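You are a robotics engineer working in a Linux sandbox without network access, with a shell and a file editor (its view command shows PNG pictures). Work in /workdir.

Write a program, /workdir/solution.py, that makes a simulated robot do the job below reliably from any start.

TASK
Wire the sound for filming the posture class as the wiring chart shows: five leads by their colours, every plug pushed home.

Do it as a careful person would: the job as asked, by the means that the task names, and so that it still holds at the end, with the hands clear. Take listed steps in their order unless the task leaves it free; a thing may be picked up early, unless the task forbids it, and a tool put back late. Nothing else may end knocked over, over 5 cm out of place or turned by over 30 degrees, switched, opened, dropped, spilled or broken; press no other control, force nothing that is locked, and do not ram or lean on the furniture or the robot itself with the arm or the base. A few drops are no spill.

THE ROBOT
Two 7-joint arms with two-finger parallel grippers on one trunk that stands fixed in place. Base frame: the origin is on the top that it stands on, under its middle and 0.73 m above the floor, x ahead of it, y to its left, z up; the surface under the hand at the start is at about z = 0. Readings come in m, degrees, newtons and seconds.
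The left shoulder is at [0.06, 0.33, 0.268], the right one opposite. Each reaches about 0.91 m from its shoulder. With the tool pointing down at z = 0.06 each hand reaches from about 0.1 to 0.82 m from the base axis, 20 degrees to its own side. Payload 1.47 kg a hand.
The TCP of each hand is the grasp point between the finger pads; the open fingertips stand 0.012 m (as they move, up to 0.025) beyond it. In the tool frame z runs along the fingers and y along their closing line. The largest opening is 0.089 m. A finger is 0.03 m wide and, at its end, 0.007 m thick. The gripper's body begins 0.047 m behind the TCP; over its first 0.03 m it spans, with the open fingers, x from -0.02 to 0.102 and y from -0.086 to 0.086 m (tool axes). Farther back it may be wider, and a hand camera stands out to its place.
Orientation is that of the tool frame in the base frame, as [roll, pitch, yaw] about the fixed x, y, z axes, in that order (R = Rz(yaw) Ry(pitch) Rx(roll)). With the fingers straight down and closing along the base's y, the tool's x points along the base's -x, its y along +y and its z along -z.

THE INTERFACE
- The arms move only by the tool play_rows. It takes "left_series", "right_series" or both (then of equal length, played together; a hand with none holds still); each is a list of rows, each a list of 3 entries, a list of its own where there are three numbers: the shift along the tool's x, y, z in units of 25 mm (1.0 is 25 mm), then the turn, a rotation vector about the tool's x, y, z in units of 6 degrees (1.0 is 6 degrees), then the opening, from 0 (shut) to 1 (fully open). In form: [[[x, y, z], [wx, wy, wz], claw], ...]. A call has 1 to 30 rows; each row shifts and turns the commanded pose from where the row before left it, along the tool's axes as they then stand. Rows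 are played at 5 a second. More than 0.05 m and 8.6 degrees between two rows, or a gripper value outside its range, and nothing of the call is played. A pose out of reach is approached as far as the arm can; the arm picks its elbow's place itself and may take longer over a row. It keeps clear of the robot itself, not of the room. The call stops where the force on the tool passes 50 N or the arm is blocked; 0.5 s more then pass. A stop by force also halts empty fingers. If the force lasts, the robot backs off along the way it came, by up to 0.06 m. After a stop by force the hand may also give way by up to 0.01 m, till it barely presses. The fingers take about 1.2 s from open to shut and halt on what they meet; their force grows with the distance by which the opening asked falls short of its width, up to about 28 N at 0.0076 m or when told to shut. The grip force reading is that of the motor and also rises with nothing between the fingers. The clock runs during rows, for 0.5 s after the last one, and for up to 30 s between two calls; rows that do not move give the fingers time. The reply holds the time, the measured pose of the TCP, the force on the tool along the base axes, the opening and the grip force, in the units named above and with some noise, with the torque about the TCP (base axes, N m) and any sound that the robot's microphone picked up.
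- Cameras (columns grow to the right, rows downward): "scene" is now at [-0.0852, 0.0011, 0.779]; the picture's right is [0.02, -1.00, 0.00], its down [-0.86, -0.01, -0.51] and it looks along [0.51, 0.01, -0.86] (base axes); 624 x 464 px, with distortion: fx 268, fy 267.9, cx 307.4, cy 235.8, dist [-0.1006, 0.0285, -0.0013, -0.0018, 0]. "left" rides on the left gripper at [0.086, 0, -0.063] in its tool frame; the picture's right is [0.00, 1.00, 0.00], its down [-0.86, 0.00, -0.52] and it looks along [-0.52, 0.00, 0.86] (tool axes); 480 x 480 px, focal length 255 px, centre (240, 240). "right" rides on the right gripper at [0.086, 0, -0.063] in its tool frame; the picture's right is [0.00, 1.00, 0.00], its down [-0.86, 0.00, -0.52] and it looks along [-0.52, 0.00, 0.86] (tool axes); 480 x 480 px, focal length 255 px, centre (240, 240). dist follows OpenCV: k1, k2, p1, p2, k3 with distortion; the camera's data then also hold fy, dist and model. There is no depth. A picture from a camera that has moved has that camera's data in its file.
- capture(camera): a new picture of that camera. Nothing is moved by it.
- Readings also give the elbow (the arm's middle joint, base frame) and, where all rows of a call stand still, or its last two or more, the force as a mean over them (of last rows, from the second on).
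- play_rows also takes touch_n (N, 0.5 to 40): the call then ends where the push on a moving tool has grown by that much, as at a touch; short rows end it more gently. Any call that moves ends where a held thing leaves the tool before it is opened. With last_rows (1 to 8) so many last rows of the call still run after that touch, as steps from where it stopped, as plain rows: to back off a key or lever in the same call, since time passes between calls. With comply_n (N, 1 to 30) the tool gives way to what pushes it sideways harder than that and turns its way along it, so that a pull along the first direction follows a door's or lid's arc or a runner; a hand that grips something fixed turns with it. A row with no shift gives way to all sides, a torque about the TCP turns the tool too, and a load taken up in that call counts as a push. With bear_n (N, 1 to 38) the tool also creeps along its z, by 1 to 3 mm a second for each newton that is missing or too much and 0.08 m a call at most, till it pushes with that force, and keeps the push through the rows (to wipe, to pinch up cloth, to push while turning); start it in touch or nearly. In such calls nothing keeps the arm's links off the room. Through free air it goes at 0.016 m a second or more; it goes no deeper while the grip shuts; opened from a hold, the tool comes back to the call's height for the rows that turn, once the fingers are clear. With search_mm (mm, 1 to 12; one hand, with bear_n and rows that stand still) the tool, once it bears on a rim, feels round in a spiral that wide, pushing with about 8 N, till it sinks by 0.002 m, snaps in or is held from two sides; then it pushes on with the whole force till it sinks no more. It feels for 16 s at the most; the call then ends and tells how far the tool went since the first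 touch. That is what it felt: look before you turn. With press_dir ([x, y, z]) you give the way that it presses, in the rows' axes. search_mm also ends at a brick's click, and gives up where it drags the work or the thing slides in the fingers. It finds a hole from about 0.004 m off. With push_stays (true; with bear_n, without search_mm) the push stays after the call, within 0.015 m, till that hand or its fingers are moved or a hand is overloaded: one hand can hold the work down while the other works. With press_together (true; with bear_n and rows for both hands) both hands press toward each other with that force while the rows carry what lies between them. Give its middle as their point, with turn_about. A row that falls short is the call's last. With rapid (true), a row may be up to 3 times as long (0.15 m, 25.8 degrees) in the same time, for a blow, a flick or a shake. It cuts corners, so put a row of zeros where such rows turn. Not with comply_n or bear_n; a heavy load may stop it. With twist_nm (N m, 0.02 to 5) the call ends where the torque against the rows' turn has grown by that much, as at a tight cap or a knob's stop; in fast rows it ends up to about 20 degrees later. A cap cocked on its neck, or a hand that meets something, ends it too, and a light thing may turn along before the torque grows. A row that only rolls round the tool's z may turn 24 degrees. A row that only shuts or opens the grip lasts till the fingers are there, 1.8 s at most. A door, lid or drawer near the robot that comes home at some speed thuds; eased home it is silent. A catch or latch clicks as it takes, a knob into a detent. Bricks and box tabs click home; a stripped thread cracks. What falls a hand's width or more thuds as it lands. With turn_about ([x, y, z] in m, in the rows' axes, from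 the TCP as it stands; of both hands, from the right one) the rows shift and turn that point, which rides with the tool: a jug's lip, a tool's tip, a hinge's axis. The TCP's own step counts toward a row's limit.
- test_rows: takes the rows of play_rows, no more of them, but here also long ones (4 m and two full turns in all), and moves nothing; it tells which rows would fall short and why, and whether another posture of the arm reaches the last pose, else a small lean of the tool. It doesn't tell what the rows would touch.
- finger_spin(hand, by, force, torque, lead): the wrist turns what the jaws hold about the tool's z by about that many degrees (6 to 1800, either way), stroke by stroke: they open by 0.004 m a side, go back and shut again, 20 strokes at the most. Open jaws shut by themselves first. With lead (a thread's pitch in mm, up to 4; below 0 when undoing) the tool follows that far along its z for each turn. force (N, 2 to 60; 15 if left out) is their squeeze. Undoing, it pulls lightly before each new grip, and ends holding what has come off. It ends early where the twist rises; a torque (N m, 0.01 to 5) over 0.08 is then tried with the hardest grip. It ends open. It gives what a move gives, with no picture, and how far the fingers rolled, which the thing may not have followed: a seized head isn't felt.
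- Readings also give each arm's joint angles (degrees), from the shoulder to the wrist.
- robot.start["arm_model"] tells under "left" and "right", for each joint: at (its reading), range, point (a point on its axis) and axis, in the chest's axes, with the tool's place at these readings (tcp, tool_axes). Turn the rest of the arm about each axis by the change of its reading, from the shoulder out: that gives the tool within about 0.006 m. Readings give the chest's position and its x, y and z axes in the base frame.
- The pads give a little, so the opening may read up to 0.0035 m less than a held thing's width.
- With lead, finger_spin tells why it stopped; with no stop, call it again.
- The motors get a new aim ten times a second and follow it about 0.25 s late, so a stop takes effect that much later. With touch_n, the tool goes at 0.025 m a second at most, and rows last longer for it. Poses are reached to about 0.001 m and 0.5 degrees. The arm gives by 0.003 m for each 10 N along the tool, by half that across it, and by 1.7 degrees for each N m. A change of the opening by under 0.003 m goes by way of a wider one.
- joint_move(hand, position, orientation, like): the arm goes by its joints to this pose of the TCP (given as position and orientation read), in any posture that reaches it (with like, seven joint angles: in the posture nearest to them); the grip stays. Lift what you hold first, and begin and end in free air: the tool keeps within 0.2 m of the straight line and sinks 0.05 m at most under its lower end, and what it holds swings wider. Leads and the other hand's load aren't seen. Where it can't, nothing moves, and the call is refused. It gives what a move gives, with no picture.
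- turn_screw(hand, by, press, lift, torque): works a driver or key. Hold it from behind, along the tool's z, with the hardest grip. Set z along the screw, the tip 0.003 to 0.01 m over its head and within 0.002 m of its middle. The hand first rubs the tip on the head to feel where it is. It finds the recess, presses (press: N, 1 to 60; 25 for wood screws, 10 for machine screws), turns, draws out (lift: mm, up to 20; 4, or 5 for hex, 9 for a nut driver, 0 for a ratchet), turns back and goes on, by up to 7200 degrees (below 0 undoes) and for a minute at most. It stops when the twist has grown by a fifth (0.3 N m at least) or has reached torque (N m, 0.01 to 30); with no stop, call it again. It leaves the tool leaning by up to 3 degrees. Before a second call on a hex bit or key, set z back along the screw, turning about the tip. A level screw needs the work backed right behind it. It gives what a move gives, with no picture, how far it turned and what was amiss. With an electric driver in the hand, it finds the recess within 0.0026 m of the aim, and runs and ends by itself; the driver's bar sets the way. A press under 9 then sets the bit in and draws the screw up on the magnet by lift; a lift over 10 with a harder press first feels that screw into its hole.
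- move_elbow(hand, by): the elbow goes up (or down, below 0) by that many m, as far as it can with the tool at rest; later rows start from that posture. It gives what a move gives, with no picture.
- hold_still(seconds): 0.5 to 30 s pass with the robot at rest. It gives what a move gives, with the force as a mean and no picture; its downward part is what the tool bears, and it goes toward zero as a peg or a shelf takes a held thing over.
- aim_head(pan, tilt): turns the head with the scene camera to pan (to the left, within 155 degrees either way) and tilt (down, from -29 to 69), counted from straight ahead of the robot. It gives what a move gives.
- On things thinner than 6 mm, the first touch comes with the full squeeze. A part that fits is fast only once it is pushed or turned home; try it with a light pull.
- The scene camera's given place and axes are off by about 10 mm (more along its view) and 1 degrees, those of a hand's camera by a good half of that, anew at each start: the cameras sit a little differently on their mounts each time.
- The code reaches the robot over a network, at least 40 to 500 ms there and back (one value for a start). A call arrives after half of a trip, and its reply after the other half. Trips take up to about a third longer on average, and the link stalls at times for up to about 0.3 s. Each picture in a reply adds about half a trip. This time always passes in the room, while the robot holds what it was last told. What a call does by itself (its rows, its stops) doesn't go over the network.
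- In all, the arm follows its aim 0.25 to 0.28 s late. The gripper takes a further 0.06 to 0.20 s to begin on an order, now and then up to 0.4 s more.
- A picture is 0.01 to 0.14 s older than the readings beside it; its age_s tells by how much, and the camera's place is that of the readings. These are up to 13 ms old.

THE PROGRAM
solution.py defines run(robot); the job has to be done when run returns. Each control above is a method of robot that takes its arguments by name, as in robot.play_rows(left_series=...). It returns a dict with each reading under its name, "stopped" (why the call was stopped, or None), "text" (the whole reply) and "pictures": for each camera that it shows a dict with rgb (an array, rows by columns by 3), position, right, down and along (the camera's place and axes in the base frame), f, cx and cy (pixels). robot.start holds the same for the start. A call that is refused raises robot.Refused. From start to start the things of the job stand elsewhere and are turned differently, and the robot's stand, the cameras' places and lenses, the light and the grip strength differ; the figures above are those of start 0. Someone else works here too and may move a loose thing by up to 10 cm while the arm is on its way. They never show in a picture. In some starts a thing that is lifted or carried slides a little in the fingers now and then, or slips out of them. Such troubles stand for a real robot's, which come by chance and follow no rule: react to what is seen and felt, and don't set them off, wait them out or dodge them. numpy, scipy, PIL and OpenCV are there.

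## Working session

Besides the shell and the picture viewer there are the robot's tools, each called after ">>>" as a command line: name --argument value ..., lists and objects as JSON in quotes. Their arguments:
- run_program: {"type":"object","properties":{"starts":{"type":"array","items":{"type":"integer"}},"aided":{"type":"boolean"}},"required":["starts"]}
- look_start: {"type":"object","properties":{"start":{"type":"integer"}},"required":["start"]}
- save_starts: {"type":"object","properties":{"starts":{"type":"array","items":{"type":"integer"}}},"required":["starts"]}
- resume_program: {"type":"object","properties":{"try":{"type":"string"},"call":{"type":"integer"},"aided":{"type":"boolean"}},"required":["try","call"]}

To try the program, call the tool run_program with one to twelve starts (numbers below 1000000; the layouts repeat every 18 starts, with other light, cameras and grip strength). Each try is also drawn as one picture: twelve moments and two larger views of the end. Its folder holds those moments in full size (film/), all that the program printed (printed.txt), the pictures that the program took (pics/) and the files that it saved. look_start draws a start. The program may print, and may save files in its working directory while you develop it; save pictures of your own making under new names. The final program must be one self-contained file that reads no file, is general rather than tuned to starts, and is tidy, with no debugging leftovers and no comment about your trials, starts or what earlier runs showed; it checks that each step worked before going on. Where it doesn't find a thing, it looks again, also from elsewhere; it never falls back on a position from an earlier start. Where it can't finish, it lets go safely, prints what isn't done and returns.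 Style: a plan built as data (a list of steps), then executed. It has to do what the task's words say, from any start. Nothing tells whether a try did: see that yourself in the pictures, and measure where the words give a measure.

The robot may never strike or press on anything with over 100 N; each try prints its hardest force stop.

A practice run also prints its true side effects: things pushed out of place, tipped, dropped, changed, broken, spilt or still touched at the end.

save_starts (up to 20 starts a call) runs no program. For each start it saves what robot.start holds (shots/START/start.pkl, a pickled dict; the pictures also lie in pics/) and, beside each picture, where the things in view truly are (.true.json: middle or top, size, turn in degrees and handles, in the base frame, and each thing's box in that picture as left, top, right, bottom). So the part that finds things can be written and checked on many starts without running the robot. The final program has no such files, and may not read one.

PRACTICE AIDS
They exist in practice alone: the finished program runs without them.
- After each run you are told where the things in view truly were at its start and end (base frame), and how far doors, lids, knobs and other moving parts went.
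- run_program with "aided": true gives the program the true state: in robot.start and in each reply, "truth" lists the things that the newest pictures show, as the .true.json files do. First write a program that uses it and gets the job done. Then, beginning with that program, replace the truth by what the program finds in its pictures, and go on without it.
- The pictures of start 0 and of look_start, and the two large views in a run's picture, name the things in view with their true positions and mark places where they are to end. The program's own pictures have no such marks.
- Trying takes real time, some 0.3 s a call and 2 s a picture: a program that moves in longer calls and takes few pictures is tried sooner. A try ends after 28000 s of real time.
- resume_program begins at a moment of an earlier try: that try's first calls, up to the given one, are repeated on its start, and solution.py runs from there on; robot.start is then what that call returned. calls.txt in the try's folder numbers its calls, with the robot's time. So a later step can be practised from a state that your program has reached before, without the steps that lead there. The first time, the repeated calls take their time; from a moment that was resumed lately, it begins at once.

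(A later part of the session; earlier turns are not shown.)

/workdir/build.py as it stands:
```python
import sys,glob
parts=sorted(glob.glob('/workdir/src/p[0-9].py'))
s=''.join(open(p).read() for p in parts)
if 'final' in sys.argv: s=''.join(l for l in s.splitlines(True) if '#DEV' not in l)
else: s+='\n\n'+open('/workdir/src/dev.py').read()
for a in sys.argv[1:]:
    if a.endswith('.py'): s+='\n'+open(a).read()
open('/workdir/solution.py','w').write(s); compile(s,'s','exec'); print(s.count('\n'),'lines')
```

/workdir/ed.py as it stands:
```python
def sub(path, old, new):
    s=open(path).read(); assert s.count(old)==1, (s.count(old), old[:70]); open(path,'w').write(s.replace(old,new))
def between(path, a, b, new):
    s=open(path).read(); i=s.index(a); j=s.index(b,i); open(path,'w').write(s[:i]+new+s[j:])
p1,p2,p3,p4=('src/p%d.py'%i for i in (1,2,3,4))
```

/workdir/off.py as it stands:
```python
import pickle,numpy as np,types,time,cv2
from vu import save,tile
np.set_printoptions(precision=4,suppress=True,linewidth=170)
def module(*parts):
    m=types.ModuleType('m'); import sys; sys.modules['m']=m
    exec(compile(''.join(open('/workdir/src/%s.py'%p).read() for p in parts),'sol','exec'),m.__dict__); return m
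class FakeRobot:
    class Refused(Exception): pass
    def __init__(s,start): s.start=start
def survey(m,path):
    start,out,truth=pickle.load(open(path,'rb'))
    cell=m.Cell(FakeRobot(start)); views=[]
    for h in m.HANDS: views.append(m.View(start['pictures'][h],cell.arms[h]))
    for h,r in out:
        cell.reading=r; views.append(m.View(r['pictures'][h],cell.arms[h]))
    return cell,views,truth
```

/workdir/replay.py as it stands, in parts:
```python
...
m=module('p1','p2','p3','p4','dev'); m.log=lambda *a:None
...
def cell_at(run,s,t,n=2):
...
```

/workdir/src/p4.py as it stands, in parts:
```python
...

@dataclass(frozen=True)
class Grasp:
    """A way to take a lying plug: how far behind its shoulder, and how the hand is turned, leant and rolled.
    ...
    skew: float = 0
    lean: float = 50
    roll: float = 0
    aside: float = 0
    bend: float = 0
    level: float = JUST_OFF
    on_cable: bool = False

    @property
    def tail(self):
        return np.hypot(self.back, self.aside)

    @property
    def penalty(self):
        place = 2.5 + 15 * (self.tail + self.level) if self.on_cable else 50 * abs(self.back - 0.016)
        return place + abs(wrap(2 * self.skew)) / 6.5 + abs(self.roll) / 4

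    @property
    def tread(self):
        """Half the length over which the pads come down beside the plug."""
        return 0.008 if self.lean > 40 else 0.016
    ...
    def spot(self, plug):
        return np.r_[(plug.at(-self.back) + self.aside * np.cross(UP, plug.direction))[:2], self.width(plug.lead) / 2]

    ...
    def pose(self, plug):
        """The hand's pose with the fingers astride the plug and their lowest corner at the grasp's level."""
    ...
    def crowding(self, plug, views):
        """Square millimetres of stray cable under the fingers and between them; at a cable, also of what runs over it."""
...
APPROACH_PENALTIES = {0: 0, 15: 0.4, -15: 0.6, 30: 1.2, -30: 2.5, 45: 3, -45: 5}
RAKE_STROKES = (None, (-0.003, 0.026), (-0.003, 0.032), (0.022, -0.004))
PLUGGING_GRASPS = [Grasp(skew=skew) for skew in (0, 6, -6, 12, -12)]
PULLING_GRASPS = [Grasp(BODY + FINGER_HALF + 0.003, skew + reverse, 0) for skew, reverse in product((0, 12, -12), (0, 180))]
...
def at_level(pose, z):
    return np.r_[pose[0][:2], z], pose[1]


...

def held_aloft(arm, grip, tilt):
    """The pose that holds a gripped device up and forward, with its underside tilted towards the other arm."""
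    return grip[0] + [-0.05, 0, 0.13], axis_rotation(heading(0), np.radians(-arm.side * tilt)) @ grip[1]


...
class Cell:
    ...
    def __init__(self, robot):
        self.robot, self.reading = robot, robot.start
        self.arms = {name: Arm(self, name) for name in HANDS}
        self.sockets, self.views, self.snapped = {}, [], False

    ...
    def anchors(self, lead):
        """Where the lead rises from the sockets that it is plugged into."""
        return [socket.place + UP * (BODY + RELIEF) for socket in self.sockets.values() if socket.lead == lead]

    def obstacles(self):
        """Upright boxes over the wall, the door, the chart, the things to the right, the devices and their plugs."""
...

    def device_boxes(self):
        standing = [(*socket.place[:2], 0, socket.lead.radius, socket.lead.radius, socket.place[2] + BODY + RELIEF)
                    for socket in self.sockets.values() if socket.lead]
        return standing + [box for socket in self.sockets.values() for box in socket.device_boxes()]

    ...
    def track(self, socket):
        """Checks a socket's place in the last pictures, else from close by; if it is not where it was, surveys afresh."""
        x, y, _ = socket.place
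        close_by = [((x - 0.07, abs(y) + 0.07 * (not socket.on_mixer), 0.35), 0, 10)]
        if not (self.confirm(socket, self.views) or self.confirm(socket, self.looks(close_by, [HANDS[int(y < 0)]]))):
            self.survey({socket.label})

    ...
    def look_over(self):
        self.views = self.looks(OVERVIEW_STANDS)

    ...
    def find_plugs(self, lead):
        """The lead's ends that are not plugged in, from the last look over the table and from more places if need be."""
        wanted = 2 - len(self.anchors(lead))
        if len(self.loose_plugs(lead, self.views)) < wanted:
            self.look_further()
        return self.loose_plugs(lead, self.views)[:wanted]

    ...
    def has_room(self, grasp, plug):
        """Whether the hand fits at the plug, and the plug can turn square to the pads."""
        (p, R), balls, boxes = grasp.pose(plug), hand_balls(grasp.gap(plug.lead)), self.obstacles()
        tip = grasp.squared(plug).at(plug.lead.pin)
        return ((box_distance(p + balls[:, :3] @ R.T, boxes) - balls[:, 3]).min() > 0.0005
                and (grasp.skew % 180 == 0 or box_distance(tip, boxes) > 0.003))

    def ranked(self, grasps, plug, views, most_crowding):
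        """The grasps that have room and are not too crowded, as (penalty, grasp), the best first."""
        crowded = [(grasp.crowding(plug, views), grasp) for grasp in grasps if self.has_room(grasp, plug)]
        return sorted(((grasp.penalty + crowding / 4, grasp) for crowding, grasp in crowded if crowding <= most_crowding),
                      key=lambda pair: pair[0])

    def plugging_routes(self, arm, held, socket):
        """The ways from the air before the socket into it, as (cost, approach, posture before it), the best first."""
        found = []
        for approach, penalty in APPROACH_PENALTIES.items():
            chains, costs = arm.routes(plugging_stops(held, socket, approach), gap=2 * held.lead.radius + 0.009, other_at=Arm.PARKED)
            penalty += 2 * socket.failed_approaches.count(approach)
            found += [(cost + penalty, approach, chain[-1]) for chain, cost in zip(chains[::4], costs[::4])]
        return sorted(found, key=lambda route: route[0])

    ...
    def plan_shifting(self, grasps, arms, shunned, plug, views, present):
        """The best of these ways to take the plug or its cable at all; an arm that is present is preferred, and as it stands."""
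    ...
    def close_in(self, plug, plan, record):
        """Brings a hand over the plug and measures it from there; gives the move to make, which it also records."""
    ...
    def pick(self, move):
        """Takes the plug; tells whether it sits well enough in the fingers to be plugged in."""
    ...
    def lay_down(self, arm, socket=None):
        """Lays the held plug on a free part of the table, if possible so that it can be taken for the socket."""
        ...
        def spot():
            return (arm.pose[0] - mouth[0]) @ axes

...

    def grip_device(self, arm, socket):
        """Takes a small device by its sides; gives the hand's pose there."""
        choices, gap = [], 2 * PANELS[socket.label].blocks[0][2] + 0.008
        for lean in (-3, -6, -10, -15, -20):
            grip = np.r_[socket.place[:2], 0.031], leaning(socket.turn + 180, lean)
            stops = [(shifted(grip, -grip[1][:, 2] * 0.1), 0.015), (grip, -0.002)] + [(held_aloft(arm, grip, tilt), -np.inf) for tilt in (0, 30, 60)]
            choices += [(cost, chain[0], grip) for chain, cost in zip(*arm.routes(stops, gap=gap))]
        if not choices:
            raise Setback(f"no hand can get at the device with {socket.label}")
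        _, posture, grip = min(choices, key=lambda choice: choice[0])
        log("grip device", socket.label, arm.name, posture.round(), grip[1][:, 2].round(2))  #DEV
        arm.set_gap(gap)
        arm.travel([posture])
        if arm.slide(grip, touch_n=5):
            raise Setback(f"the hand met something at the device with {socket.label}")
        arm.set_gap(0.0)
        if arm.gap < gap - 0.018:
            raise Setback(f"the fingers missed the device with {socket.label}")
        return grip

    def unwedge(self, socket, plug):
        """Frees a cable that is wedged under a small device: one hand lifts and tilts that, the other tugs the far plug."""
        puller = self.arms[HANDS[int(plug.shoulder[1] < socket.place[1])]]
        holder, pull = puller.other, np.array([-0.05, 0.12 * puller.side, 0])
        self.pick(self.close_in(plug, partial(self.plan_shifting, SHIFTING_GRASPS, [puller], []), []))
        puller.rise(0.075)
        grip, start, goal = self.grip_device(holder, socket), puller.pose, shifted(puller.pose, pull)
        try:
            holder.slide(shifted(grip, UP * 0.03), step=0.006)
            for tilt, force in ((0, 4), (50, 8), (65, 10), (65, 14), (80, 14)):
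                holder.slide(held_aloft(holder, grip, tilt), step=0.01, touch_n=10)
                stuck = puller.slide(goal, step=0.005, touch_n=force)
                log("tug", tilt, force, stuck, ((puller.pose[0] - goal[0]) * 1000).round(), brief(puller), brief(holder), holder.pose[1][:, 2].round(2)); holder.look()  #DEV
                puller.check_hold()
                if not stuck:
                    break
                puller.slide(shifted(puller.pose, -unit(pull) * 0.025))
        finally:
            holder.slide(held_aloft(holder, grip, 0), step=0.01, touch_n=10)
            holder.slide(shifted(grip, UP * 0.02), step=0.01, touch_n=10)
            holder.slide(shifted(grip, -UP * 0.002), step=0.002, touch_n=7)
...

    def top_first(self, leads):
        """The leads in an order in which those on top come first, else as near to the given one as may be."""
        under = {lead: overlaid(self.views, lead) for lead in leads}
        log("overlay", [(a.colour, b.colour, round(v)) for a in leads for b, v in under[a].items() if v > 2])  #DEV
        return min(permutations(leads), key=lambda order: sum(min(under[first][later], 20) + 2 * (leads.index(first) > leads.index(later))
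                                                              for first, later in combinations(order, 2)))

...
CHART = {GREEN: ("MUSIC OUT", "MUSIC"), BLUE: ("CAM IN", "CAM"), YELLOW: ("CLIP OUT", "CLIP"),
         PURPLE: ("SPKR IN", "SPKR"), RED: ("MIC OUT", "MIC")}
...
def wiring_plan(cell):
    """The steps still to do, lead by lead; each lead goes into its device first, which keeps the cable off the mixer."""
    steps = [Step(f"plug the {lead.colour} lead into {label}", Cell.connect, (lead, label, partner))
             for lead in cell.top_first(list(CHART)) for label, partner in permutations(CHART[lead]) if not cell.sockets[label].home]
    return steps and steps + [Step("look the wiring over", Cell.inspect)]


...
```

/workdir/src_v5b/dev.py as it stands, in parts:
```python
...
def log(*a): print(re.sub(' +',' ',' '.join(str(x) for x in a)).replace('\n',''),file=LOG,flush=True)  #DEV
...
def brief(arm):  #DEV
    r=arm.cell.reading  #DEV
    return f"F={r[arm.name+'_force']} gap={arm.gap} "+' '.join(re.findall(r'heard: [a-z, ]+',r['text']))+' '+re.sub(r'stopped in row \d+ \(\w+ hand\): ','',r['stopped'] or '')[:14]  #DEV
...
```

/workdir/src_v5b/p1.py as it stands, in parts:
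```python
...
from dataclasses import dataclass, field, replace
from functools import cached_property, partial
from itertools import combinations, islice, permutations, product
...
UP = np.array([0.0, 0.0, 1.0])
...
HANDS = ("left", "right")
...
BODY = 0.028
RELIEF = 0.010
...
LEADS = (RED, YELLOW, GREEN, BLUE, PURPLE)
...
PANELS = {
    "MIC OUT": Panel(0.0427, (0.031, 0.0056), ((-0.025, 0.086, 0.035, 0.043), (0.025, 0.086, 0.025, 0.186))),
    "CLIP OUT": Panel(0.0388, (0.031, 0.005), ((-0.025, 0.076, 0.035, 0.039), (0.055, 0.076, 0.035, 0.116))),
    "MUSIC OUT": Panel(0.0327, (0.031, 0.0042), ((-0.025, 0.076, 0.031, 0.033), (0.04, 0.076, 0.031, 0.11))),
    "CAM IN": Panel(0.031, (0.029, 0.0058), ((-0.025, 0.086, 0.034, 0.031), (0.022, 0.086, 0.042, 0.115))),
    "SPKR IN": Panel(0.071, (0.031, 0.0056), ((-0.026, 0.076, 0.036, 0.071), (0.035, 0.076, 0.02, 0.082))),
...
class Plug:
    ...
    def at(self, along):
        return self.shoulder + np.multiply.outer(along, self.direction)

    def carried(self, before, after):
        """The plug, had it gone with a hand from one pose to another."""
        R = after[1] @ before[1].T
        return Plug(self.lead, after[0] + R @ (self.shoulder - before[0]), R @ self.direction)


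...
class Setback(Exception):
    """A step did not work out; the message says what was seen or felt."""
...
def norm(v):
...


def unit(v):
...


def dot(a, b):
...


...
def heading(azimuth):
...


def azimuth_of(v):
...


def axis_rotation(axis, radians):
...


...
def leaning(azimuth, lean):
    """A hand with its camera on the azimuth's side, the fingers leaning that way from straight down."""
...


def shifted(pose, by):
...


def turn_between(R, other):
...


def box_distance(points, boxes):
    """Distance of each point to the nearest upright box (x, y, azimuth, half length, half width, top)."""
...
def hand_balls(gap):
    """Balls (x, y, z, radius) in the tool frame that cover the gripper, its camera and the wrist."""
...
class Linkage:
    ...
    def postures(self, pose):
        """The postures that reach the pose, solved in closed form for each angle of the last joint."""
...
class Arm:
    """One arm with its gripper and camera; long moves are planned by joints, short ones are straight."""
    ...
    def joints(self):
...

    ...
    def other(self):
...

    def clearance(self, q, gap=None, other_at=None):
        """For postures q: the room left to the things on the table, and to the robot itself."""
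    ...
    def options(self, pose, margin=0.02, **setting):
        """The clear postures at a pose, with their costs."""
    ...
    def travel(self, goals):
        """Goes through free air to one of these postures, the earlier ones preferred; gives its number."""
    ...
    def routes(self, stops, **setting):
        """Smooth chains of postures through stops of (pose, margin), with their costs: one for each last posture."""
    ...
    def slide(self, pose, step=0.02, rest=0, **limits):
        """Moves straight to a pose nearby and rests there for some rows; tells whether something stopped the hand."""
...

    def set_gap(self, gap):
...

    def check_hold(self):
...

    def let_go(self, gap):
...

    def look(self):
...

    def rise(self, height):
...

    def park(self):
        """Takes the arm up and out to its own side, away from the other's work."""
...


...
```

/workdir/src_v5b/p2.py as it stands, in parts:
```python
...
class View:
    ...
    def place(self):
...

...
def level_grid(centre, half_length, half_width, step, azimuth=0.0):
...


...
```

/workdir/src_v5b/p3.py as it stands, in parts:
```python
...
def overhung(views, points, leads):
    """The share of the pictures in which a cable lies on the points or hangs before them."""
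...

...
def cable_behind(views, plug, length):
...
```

View /workdir/v/a.png

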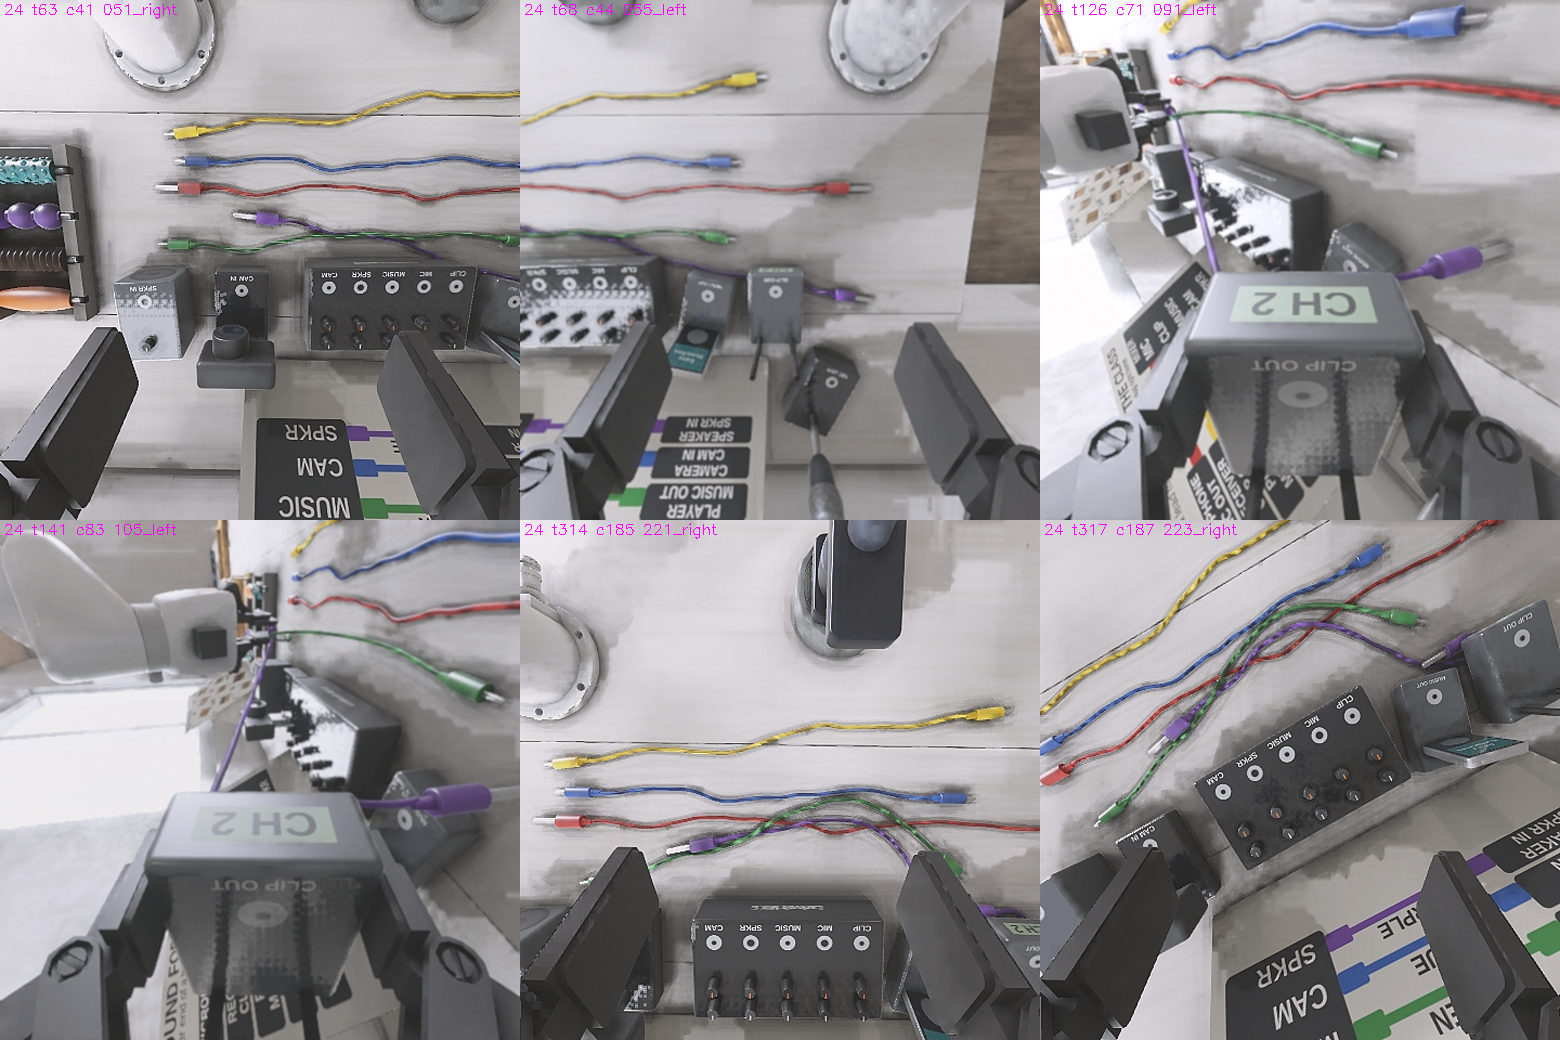

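```bash
cd /workdir && cat > e2.py <<'E'
from ed import *
between(p4,'def held_aloft(','@dataclass\nclass Move','''def canted(arm, socket, grip, yaw, roll, lift):
    """The pose that holds a gripped device before its row, its tail turned and its underside rolled towards the other arm."""
    ahead, foot = heading(socket.turn), socket.place * [1, 1, 0]
    edge, pivot = foot + arm.side * socket.half_width * np.cross(UP, ahead), foot + 0.03 * ahead
    tip, turn = axis_rotation(ahead, np.radians(-arm.side * roll)), axis_rotation(UP, np.radians(-arm.side * yaw))
    return pivot + turn @ (edge + tip @ (grip[0] - edge) - pivot) + [-DRAWN_OUT, 0, lift], turn @ tip @ grip[1]


''')
sub(p4,'''RAKE_STROKES =''','''DRAWN_OUT, CANT = 0.05, 37
SLANTS = ((28, 0.09), (-15, 0.17)) * 2
RAKE_STROKES =''')
sub(p1,'''    def device_boxes(self):''','''    @property
    def half_width(self):
        return PANELS[self.label].blocks[0][2]

    def device_boxes(self):''')
between(p4,'    def grip_device(','    def top_first(','''    def grip_device(self, arm, socket):
        """Takes a small device by its sides; gives the hand's pose there."""
        choices, gap = [], 2 * socket.half_width + 0.008
        for lean in (-3, -6, -10, -15, -20):
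            grip = np.r_[(socket.place - 0.006 * heading(socket.turn))[:2], 0.033], leaning(socket.turn + 180, lean)
            stops = [(shifted(grip, -grip[1][:, 2] * 0.1), 0.015), (grip, -0.002)]
            stops += [(canted(arm, socket, grip, yaw, roll, 0), -np.inf) for yaw, _ in SLANTS[:2] for roll in (0, CANT, 0)]
            choices += [(cost, chain[0], grip) for chain, cost in zip(*arm.routes(stops, gap=gap))]
        if not choices:
            raise Setback(f"no hand can get at the device with {socket.label}")
        _, posture, grip = min(choices, key=lambda choice: choice[0])
        log("grip device", socket.label, arm.name, posture.round(), grip[1][:, 2].round(2))  #DEV
        arm.set_gap(gap)
        arm.travel([posture])
        if arm.slide(grip, touch_n=5):
            raise Setback(f"the hand met something at the device with {socket.label}")
        arm.set_gap(0.0)
        if arm.gap < gap - 0.018:
            raise Setback(f"the fingers missed the device with {socket.label}")
        return grip

    def work_loose(self, puller, socket, grip):
        """Pulls the lead from under the canted device, slanting either way in turn; tells whether it came free."""
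        holder, (far, R) = puller.other, puller.pose
        foot = np.r_[socket.place[:2] - [DRAWN_OUT, 0], far[2]]
        span = norm((far - socket.place)[:2])

        def station(forward, stretch):
            return foot + unit(np.array([DRAWN_OUT - forward, puller.side * span, 0])) * (span + stretch), R

        def hold(*attitude):
            holder.slide(canted(holder, socket, grip, *attitude), step=0.005, touch_n=15)

        for yaw, forward in SLANTS:
            puller.slide(station(forward, -0.03), touch_n=4)
            hold(yaw, 0, 0.008)
            hold(yaw, CANT, 0.004)
            hold(yaw, CANT, 0.001)
            if puller.slide(station(forward, 0.07), step=0.004, touch_n=6):
                puller.slide(shifted(puller.pose, unit(puller.pose[0] - foot) * 0.05), step=0.002, touch_n=28)
            log("pulled", yaw, ((puller.pose[0] - station(forward, 0)[0]) * 1000).round(), brief(puller), brief(holder), ((holder.pose[0] - canted(holder, socket, grip, yaw, CANT, 0)[0]) * 1000).round(), turn_between(holder.pose[1], canted(holder, socket, grip, yaw, CANT, 0)[1]).round()); holder.look()  #DEV
            puller.check_hold()
            puller.slide(shifted(puller.pose, -unit(puller.pose[0] - foot) * 0.035))
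            hold(yaw, 0, 0.008)
            hold(0, 0, 0.02)
            stuck = puller.slide(station(forward, 0.13), step=0.005, touch_n=4)
            log("tug", stuck, ((puller.pose[0] - station(forward, 0)[0]) * 1000).round(), brief(puller), brief(holder)); holder.look()  #DEV
            if not stuck:
                return True
            puller.slide(station(forward, -0.03), touch_n=4)
        return False

    def unwedge(self, socket, plug):
        """Frees a cable that is wedged under a small device: one hand holds the device, the other pulls the far plug."""
        puller = self.arms[HANDS[int(plug.shoulder[1] < socket.place[1])]]
        holder = puller.other
        self.pick(self.close_in(plug, partial(self.plan_shifting, PULLING_GRASPS, [puller], []), []))
        start = puller.pose
        puller.rise(start[0][2] + 0.012)
        grip = self.grip_device(holder, socket)
        try:
            holder.slide(shifted(grip, UP * 0.008), step=0.004)
            if self.work_loose(puller, socket, grip):
                self.trapped.discard(plug.lead)
        finally:
            holder.slide(canted(holder, socket, grip, 0, 0, 0.012), step=0.005, touch_n=15)
            holder.slide(shifted(grip, UP * 0.012), step=0.005, touch_n=15)
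            holder.slide(grip, step=0.002, touch_n=20)
            log("put back", ((holder.pose[0] - grip[0]) * 1000).round(), brief(holder)); holder.look()  #DEV
            holder.let_go(2 * socket.half_width + 0.008)
            holder.slide(shifted(holder.pose, -grip[1][:, 2] * 0.1))
        holder.rise(0.2)
        holder.park()
        puller.holding.plug = puller.holding.plug.carried(at_level(start, 0), at_level(puller.pose, 0))
        self.lay_down(puller)

    def wedged_lead(self):
        """The socket of a small device under which a cable runs, with that lead's farther plug; None if there is none."""
        for lead in LEADS:
            plugs = self.find_plugs(lead)
            for plug in plugs:
                course = [plug.at(-BODY), plug.at(-BODY - RELIEF)] + cable_behind(self.views, plug, 0.09)
                onward = course[-1] + heading(azimuth_of(course[-1] - course[-2])) * np.arange(0, 0.115 - 0.01 * len(course), 0.005)[:, None]
                for socket in self.sockets.values():
                    if not socket.on_mixer and box_distance(onward, socket.device_boxes()[:1]).min() == 0:
                        return socket, max(plugs, key=lambda other: norm(other.shoulder - socket.place))
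        return None

    def free_leads(self):
        """Sees to it that no lead runs under a small device, which it would drag along."""
        self.look_over()
        wedged = self.wedged_lead()
        if wedged:
            socket, plug = wedged
            self.trapped.add(plug.lead)
            self.track(socket)
            self.unwedge(socket, plug)
            self.look_over()
            self.track(socket)
            if plug.lead in self.trapped:
                raise Setback(f"the {plug.lead.colour} lead is still held under the device with {socket.label}")
        self.trapped.clear()

''')
sub(p4,"self.sockets, self.views, self.snapped = {}, [], False","self.sockets, self.views, self.trapped, self.snapped = {}, [], set(), False")
sub(p4,"for lead in cell.top_first(list(CHART)) for label, partner in permutations(CHART[lead]) if not cell.sockets[label].home]","for lead in cell.top_first([lead for lead in CHART if lead not in cell.trapped])\n             for label, partner in permutations(CHART[lead]) if not cell.sockets[label].home]")

# loops of plugged leads, high lift
between(p4,'    def ranked(self','    def plugging_routes(','''    def loops_over(self, lead, spot, views):
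        """Square millimetres of the other, plugged leads that hang about a spot; a finger in such a loop would drag a device."""
        plugged = [other for other in LEADS if other != lead and self.anchors(other)]
        return overhung(views, level_grid(spot, 0.024, 0.024, 0.002), plugged).sum() * 4 if plugged else 0.0

    def ranked(self, grasps, plug, views, most_crowding):
        """The grasps that have room and are not too crowded, as (penalty, grasp), the best first."""
        loops = cache(lambda *spot: max(self.loops_over(plug.lead, np.array(spot), views) - 100, 0) / 4)
        crowded = [(grasp.crowding(plug, views) + loops(*grasp.spot(plug)), grasp) for grasp in grasps if self.has_room(grasp, plug)]
        return sorted(((grasp.penalty + crowding / 4, grasp) for crowding, grasp in crowded if crowding <= most_crowding),
                      key=lambda pair: pair[0])

''')
sub(p1,"from functools import cached_property, partial","from functools import cache, cached_property, partial")
E
python3 e2.py && python3 build.py && python3 --version && cat > t38.py <<'E'
from replay import *
def setq(cell,a,q):
    p,R=a.linkage.pose(np.array(q,float)); cell.reading={**cell.reading,a.name+'_joint angles':list(q),a.name+'_position':p,a.name+'_orientation':m.Rotation.from_matrix(R).as_euler('xyz',degrees=True),a.name+'_finger_gap':.055}
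if __name__=='__main__':
  for s in (6,16):
    t0=[float(l.split()[-1]) for l in open(f'runs/023_start{s}/log.txt') if l.startswith('==')][0]
    cell=cell_at(23,s,t0); cell.look_further=lambda:None
    for a in cell.arms.values(): setq(cell,a,m.Arm.PARKED)
    socket,plug=cell.wedged_lead(); print(s,socket.label,socket.place.round(3),socket.turn,plug.lead.colour,plug.shoulder.round(3),m.azimuth_of(plug.direction))
    print({k:x.place.round(3).tolist() for k,x in cell.sockets.items() if not x.on_mixer or k in('CAM','CLIP')})
    puller=cell.arms[m.HANDS[int(plug.shoulder[1]<socket.place[1])]]; holder=puller.other
    mv=cell.plan_shifting(m.PULLING_GRASPS,[puller],[],plug,cell.views,None); print(puller.name,mv.grasp,mv.cost,mv.posture.round())
    far,R=m.shifted(mv.grasp.pose(plug),m.UP*.012); foot=np.r_[socket.place[:2]-[m.DRAWN_OUT,0],far[2]]; span=m.norm((far-socket.place)[:2]); q0=mv.posture
    for _,f in m.SLANTS[:2]:
        for st in (-.03,.05,.13):
            p=foot+m.unit(np.array([m.DRAWN_OUT-f,puller.side*span,0]))*(span+st); q=puller.linkage.postures((p,R))
            if len(q): q0=q[m.norm(q-q0).argmin()]; print(' ',p.round(2),q0.round(),np.round(puller.clearance(q0,gap=.007),3))
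            else: print(' ',p.round(2),'none')
    gap=2*socket.half_width+.008; obs=cell.obstacles(); own=socket.device_boxes(); rest=[b for b in obs if b not in own]
    for lean in (-3,-6,-10,-15,-20):
        grip=np.r_[(socket.place-.006*m.heading(socket.turn))[:2],.033],m.leaning(socket.turn+180,lean)
        stops=[(m.shifted(grip,-grip[1][:,2]*.1),.015),(grip,-.002)]+[(m.canted(holder,socket,grip,y,r,0),-np.inf) for y,_ in m.SLANTS[:2] for r in (0,m.CANT,0)]
        ch,co=holder.routes(stops,gap=gap); B=m.hand_balls(gap-.008)
        print(lean,[len(holder.options(p,mg,gap=gap)[0]) for p,mg in stops],len(ch),co.min().round(1) if len(co) else None,'room',[round(1000*(m.box_distance(p+B[:,:3]@R.T,rest)-B[:,3]).min()) for (p,R),_ in stops[2:]],'floor',[round(1000*((p+B[:,:3]@R.T)[:,2]-B[:,3]).min()) for (p,R),_ in stops[2:4]])
        if len(ch) and lean==-10: print(ch[co.argmin()].round())
E
python3 t38.py
```

```text
1928 lines
Python 3.13.15
6 CLIP OUT [0.366 0.202 0.039] 0.0 purple [ 0.272 -0.205  0.008] -100.0
{'CLIP': [0.349, 0.024, 0.049], 'MUSIC OUT': [0.374, 0.113, 0.032], 'CAM': [0.353, -0.128, 0.049], 'MIC OUT': [0.495, 0.279, 0.042], 'CAM IN': [0.364, -0.235, 0.029], 'CLIP OUT': [0.366, 0.202, 0.039], 'SPKR IN': [0.367, -0.344, 0.069]}
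right G(46,180,0,0) 8.913037484627406 [ 36. -29.   1. 164.   1.  45. -43.]
  [ 0.28 -0.14  0.04] [ 37.  -9.   4. 165.   2.  24. -40.] [0.023 0.061]
  [ 0.27 -0.22  0.04] [ 44. -22. -22. 175. -18.  27. -40.] [0.049 0.015]
  [ 0.26 -0.3   0.04] [ 63. -80. -81. 175. -80.  81. -22.] [0.036 0.015]
  [ 0.21 -0.12  0.04] [122. -72. -84. 165. -79.  74.  26.] [0.081 0.063]
  [ 0.19 -0.2   0.04] none
  [ 0.16 -0.28  0.04] none
-3 [40, 46, 26, 60, 26, 41, 0, 41] 0 None room [54, 63, 54, 19, 44, 19] floor [7, 3]
-6 [38, 47, 17, 29, 17, 35, 0, 35] 0 None room [53, 62, 53, 19, 44, 19] floor [6, 2]
-10 [35, 38, 11, 59, 11, 26, 1, 26] 0 None room [51, 61, 51, 19, 44, 19] floor [6, 2]
-15 [33, 24, 5, 45, 5, 15, 0, 15] 0 None room [50, 61, 50, 18, 45, 18] floor [5, 1]
-20 [16, 13, 6, 33, 6, 11, 0, 11] 0 None room [48, 60, 48, 17, 46, 17] floor [5, 1]
16 CAM IN [ 0.404 -0.227  0.031] 5.0 green [0.357 0.143 0.006] 90.0
{'CLIP OUT': [0.42, 0.202, 0.039], 'CLIP': [0.413, 0.017, 0.049], 'MUSIC OUT': [0.43, 0.103, 0.033], 'CAM': [0.413, -0.134, 0.049], 'MIC OUT': [0.403, 0.308, 0.043], 'CAM IN': [0.404, -0.227, 0.031], 'SPKR IN': [0.486, -0.337, 0.07]}
left G(46,180,0,0) 3.162333132245874 [ 37.  -7.   1. 145.   0.  42. -52.]
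  [0.32 0.07 0.04] [ 31.   4.  15. 150.  -2.  26. -43.] [0.043 0.113]
  [0.31 0.15 0.04] [ 29.  -6.   7. 162.   2.  24. -55.] [0.056 0.077]
  [0.3  0.23 0.04] [ 23. -16.   1. 171.   1.  24. -67.] [0.069 0.033]
  [0.25 0.05 0.04] [ 70.  -1. -15. 156.  -1.  25. -34.] [0.082 0.103]
  [0.22 0.13 0.04] [ 60. -16. -11. 171.  -7.  25. -34.] [0.082 0.034]
  [0.2  0.2  0.04] none
-3 [44, 0, 45, 57, 45, 44, 18, 44] 0 None room [60, 32, 60, 22, 49, 22] floor [7, 3]
-6 [41, 54, 46, 57, 46, 39, 21, 39] 0 None room [60, 35, 60, 23, 49, 23] floor [6, 2]
-10 [37, 53, 32, 57, 32, 34, 8, 34] 0 None room [58, 38, 58, 24, 49, 24] floor [6, 2]
-15 [33, 24, 9, 60, 9, 17, 12, 17] 0 None room [57, 42, 57, 24, 50, 24] floor [5, 1]
-20 [28, 18, 10, 31, 10, 9, 19, 9] 0 None room [55, 46, 55, 24, 50, 24] floor [5, 1]
```

```bash
cd /workdir && cat > t39.py <<'E'
from t38 import *
for s in (6,16):
    t0=[float(l.split()[-1]) for l in open(f'runs/023_start{s}/log.txt') if l.startswith('==')][0]
    cell=cell_at(23,s,t0); cell.look_further=lambda:None
    for a in cell.arms.values(): setq(cell,a,m.Arm.PARKED)
    socket,plug=cell.wedged_lead()
    puller=cell.arms[m.HANDS[int(plug.shoulder[1]<socket.place[1])]]; holder=puller.other
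    mv=cell.plan_shifting(m.PULLING_GRASPS,[puller],[],plug,cell.views,None)
    m.DRAWN_OUT=.03
    for tilt,f in ((15,.1),(20,.11),(25,.12)):
        far,R=m.shifted(mv.grasp.pose(plug),m.UP*.015); R=m.axis_rotation(m.heading(90),np.radians(tilt))@R
        foot=np.r_[socket.place[:2]-[m.DRAWN_OUT,0],far[2]]; span=m.norm((far-socket.place)[:2]); q0=mv.posture; out=[]
        for st in (-.03,.05,.1,.16):
            p=foot+m.unit(np.array([m.DRAWN_OUT-f,puller.side*span,0]))*(span+st); q=puller.linkage.postures((p,R))
            if len(q): q0=q[m.norm(q-q0).argmin()]; out.append(f'{p[:2].round(2)} j4 {q0[3]:.0f} j6 {q0[5]:.0f} j3 {q0[2]:.0f} {(1000*np.array(puller.clearance(q0,gap=.007))).round()}')
            else: out.append('none')
        print(s,tilt,f,' | '.join(out))
    gap=2*socket.half_width+.008; obs=cell.obstacles(); own=socket.device_boxes(); rest=[b for b in obs if b not in own]
    for m.DRAWN_OUT in (.03,.02):
      for lean in (-3,-6,-10):
        grip=np.r_[(socket.place-.006*m.heading(socket.turn))[:2],.033],m.leaning(socket.turn+180,lean)
        stops=[(m.shifted(grip,-grip[1][:,2]*.1),.015),(grip,-.002)]+[(m.canted(holder,socket,grip,y,r,0),-np.inf) for y,r in ((0,0),(0,37),(35,37),(0,37),(-20,37))]
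        ch,co=holder.routes(stops,gap=gap); B=m.hand_balls(gap-.008)
        print(m.DRAWN_OUT,lean,[len(holder.options(p,mg,gap=gap)[0]) for p,mg in stops],len(ch),co.min().round(1) if len(co) else None,'room',[round(1000*(m.box_distance(p+B[:,:3]@R.T,rest)-B[:,3]).min()) for (p,R),_ in stops[2:]])
        if len(ch) and lean==-6: print(ch[co.argmin()].round()[[1,2,4,6]])
print(holder.linkage.low,holder.linkage.high)
E
python3 t39.py
```

```text
6 15 0.1 [ 0.27 -0.13] j4 155 j6 41 j3 16 [17. 95.] | [ 0.26 -0.21] j4 165 j6 42 j3 8 [45. 61.] | [ 0.25 -0.26] j4 170 j6 43 j3 4 [44. 38.] | [ 0.24 -0.32] j4 174 j6 45 j3 2 [40. 20.]
6 20 0.11 [ 0.26 -0.13] j4 153 j6 46 j3 59 [19. 64.] | [ 0.25 -0.21] j4 162 j6 50 j3 52 [44. 36.] | [ 0.24 -0.26] j4 167 j6 52 j3 47 [49. 16.] | [ 0.22 -0.32] j4 171 j6 52 j3 41 [46.  2.]
6 25 0.12 [ 0.26 -0.13] j4 150 j6 50 j3 25 [ 21. 102.] | [ 0.24 -0.21] j4 161 j6 51 j3 13 [42. 78.] | [ 0.22 -0.26] j4 166 j6 52 j3 12 [51. 55.] | [ 0.21 -0.32] j4 170 j6 53 j3 4 [48. 37.]
0.03 -3 [40, 46, 44, 17, 59, 17, 5] 0 None room [14, 41, 57, 41, 33]
0.03 -6 [38, 47, 41, 20, 56, 20, 11] 0 None room [14, 41, 56, 41, 33]
0.03 -10 [35, 38, 29, 21, 56, 21, 14] 0 None room [13, 42, 56, 42, 33]
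0.02 -3 [40, 46, 47, 20, 55, 20, 6] 0 None room [7, 39, 54, 39, 30]
0.02 -6 [38, 47, 45, 16, 56, 16, 13] 0 None room [7, 39, 54, 39, 30]
0.02 -10 [35, 38, 36, 23, 55, 23, 18] 0 None room [6, 40, 54, 40, 29]
16 15 0.1 [0.31 0.06] j4 140 j6 43 j3 10 [ 37. 150.] | [0.29 0.14] j4 152 j6 42 j3 47 [59. 74.] | [0.28 0.19] j4 158 j6 43 j3 35 [61. 64.] | [0.27 0.25] j4 165 j6 44 j3 27 [71. 45.]
16 20 0.11 [0.3  0.06] j4 138 j6 48 j3 7 [ 37. 161.] | [0.28 0.14] j4 150 j6 46 j3 45 [61. 83.] | [0.27 0.19] j4 156 j6 47 j3 36 [63. 70.] | [0.26 0.25] j4 163 j6 48 j3 30 [71. 50.]
16 25 0.12 [0.3  0.06] j4 135 j6 53 j3 2 [ 35. 175.] | [0.27 0.14] j4 148 j6 51 j3 1 [ 63. 135.] | [0.26 0.18] j4 155 j6 51 j3 -25 [ 66. 110.] | [0.24 0.24] j4 162 j6 51 j3 -21 [66. 78.]
0.03 -3 [44, 0, 53, 30, 54, 30, 28] 0 None room [21, 49, 1, 49, 40]
0.03 -6 [41, 54, 51, 30, 54, 30, 13] 4 8.2 room [22, 49, 3, 49, 40]
[[111.  36. -84. 152.  66.  37. 146.]
 [121.  39. -90. 157.  70.  39. 146.]
 [ 49.  23. -56. 135.  50.  71.  98.]
 [ 46. -10. -42. 165.  83.  26. 122.]]
0.03 -10 [37, 53, 47, 29, 57, 29, 8] 0 None room [23, 50, 5, 50, 40]
0.02 -3 [44, 0, 54, 30, 54, 30, 30] 0 None room [16, 47, -9, 47, 37]
0.02 -6 [41, 54, 55, 30, 55, 30, 20] 9 8.2 room [17, 49, -7, 49, 36]
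[[ 111.   36.  -84.  152.   66.   37.  146.]
 [ 118.   38.  -88.  156.   69.   38.  146.]
 [  59.   37.  -69.  132.   59.   83.   92.]
 [ 105.   30. -101.  163.   96.   60.  122.]]
0.02 -10 [37, 53, 48, 33, 56, 33, 13] 3 9.3 room [17, 49, -4, 49, 36]
[-175. -116. -175.   -3. -175.  -95. -175.] [175. 118. 175. 181. 175. 178. 175.]
```

```bash
cd /workdir && cat > e3.py <<'E'
from ed import *
sub(p4,'''DRAWN_OUT, CANT = 0.05, 37
SLANTS = ((28, 0.09), (-15, 0.17)) * 2
''','''DRAWN_OUT, CANT, SLANTS = 0.035, 37, (32, -20, 32, -20)
''')
sub(p4,'''for yaw, _ in SLANTS[:2] for roll in (0, CANT, 0)]''','''
                      for yaw, roll in ((0, 0), (0, CANT / 2), (0, CANT), (SLANTS[0] / 2, CANT), (SLANTS[0], CANT))]''')
sub(p4,"-np.inf) \n","-np.inf)\n")
between(p4,'    def work_loose(','    def unwedge(','''    def work_loose(self, puller, socket, grip):
        """Pulls the lead from under the canted device, which is turned either way in turn; tells whether it came free."""
        holder, (far, R) = puller.other, puller.pose
        foot, span = np.r_[socket.place[:2] - [DRAWN_OUT, 0], far[2]], norm((far - socket.place)[:2])
        away = unit(np.array([-0.075, puller.side * span, 0]))

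        def pull(stretch, **limits):
            return puller.slide((foot + away * (span + stretch), axis_rotation(heading(90), np.radians(22)) @ R), **limits)

        def hold(*attitude):
            holder.slide(canted(holder, socket, grip, *attitude), step=0.005, touch_n=15)

        for yaw in SLANTS:
            pull(-0.03, touch_n=4)
            for attitude in ((0, 0, 0.008), (0, CANT, 0.005), (yaw, CANT, 0.005), (yaw, CANT, 0.001)):
                hold(*attitude)
            if pull(0.07, step=0.004, touch_n=6):
                puller.slide(shifted(puller.pose, away * 0.05), step=0.002, touch_n=28)
            log("pulled", yaw, round((dot(puller.pose[0] - foot, away) - span) * 1000), brief(puller), brief(holder), ((holder.pose[0] - canted(holder, socket, grip, yaw, CANT, 0)[0]) * 1000).round(), turn_between(holder.pose[1], canted(holder, socket, grip, yaw, CANT, 0)[1]).round(), holder.joints.round()); holder.look()  #DEV
            puller.check_hold()
            puller.slide(shifted(puller.pose, -away * 0.04))
            for attitude in ((0, CANT, 0.005), (0, 0, 0.02)):
                hold(*attitude)
            stuck = pull(0.15, step=0.005, touch_n=4)
            log("tug", stuck, round((dot(puller.pose[0] - foot, away) - span) * 1000), brief(puller), brief(holder)); holder.look()  #DEV
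            if not stuck:
                return True
        pull(-0.03, touch_n=4)
        return False

''')
sub(p4,"puller.rise(start[0][2] + 0.012)","puller.rise(start[0][2] + 0.015)")
sub(p4,'''        puller.holding.plug = puller.holding.plug.carried(at_level(start, 0), at_level(puller.pose, 0))
''','''        puller.holding.plug = puller.holding.plug.carried(at_level(start, 0), (puller.pose[0] * [1, 1, 0], start[1]))
''')
E
python3 e3.py && python3 build.py && sed -i 's/^    far,R=m.shifted(mv.grasp.pose(plug),m.UP\*.012).*$/    pass/' t38.py && cat > t40.py <<'E'
from t38 import *
for s in (6,16):
    t0=[float(l.split()[-1]) for l in open(f'runs/023_start{s}/log.txt') if l.startswith('==')][0]
    cell=cell_at(23,s,t0); cell.look_further=lambda:None
    for a in cell.arms.values(): setq(cell,a,m.Arm.PARKED)
    socket,plug=cell.wedged_lead()
    puller=cell.arms[m.HANDS[int(plug.shoulder[1]<socket.place[1])]]; holder=puller.other
    mv=cell.plan_shifting(m.PULLING_GRASPS,[puller],[],plug,cell.views,None); q=puller.linkage.postures(m.shifted(mv.grasp.pose(plug),m.UP*.015)); setq(cell,puller,q[m.norm(q-mv.posture).argmin()])
    gap=2*socket.half_width+.008; obs=cell.obstacles(); own=socket.device_boxes(); rest=[b for b in obs if b not in own]
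    for lean in (-3,-6,-10,-15,-20):
        grip=np.r_[(socket.place-.006*m.heading(socket.turn))[:2],.033],m.leaning(socket.turn+180,lean)
        stops=[(m.shifted(grip,-grip[1][:,2]*.1),.015),(grip,-.002)]+[(m.canted(holder,socket,grip,y,r,0),-np.inf) for y,r in ((0,0),(0,18),(0,37),(16,37),(32,37))]
        ch,co=holder.routes(stops,gap=gap); B=m.hand_balls(gap-.008)
        print(s,lean,[len(holder.options(p,mg,gap=gap)[0]) for p,mg in stops],len(ch),co.min().round(1) if len(co) else None,'room',[round(1000*(m.box_distance(p+B[:,:3]@R.T,rest)-B[:,3]).min()) for (p,R),_ in stops[2:]],ch[co.argmin()].round()[[0,4]].tolist() if len(ch) else '')
E
python3 t40.py
```

```text
1927 lines
6 -3 [40, 46, 42, 31, 18, 59, 58] 31 6.9 room [18, 25, 43, 50, 57] [[-39.0, -47.0, 62.0, 154.0, 48.0, 60.0, 167.0], [-48.0, -14.0, 50.0, 165.0, 74.0, 50.0, 119.0]]
6 -6 [38, 47, 38, 24, 16, 56, 57] 16 7.7 room [18, 25, 43, 50, 57] [[-35.0, -51.0, 61.0, 157.0, 50.0, 58.0, 167.0], [-50.0, -17.0, 53.0, 167.0, 80.0, 51.0, 116.0]]
6 -10 [35, 38, 23, 10, 19, 41, 59] 1 9.0 room [17, 24, 43, 50, 56] [[86.0, -55.0, -59.0, 160.0, -60.0, 64.0, -109.0], [62.0, -70.0, -107.0, 170.0, -78.0, 34.0, -142.0]]
6 -15 [33, 24, 8, 7, 5, 17, 30] 0 None room [17, 24, 44, 50, 56] 
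6 -20 [16, 13, 10, 12, 7, 15, 30] 0 None room [16, 24, 45, 50, 56] 
16 -3 [44, 0, 53, 54, 29, 57, 53] 0 None room [24, 36, 50, 39, 11] 
16 -6 [41, 54, 51, 53, 32, 57, 53] 0 None room [25, 36, 50, 43, 13] 
16 -10 [37, 53, 45, 35, 27, 59, 54] 36 6.5 room [26, 36, 51, 47, 16] [[-41.0, -47.0, 62.0, 157.0, 53.0, 51.0, 155.0], [-77.0, -10.0, 73.0, 159.0, 75.0, 50.0, 110.0]]
16 -15 [33, 24, 20, 10, 33, 30, 31] 6 8.7 room [26, 36, 51, 52, 19] [[-37.0, -54.0, 63.0, 162.0, 61.0, 50.0, 152.0], [-77.0, -17.0, 74.0, 162.0, 85.0, 54.0, 104.0]]
16 -20 [28, 18, 15, 13, 14, 32, 31] 0 None room [26, 36, 52, 56, 23] 
```

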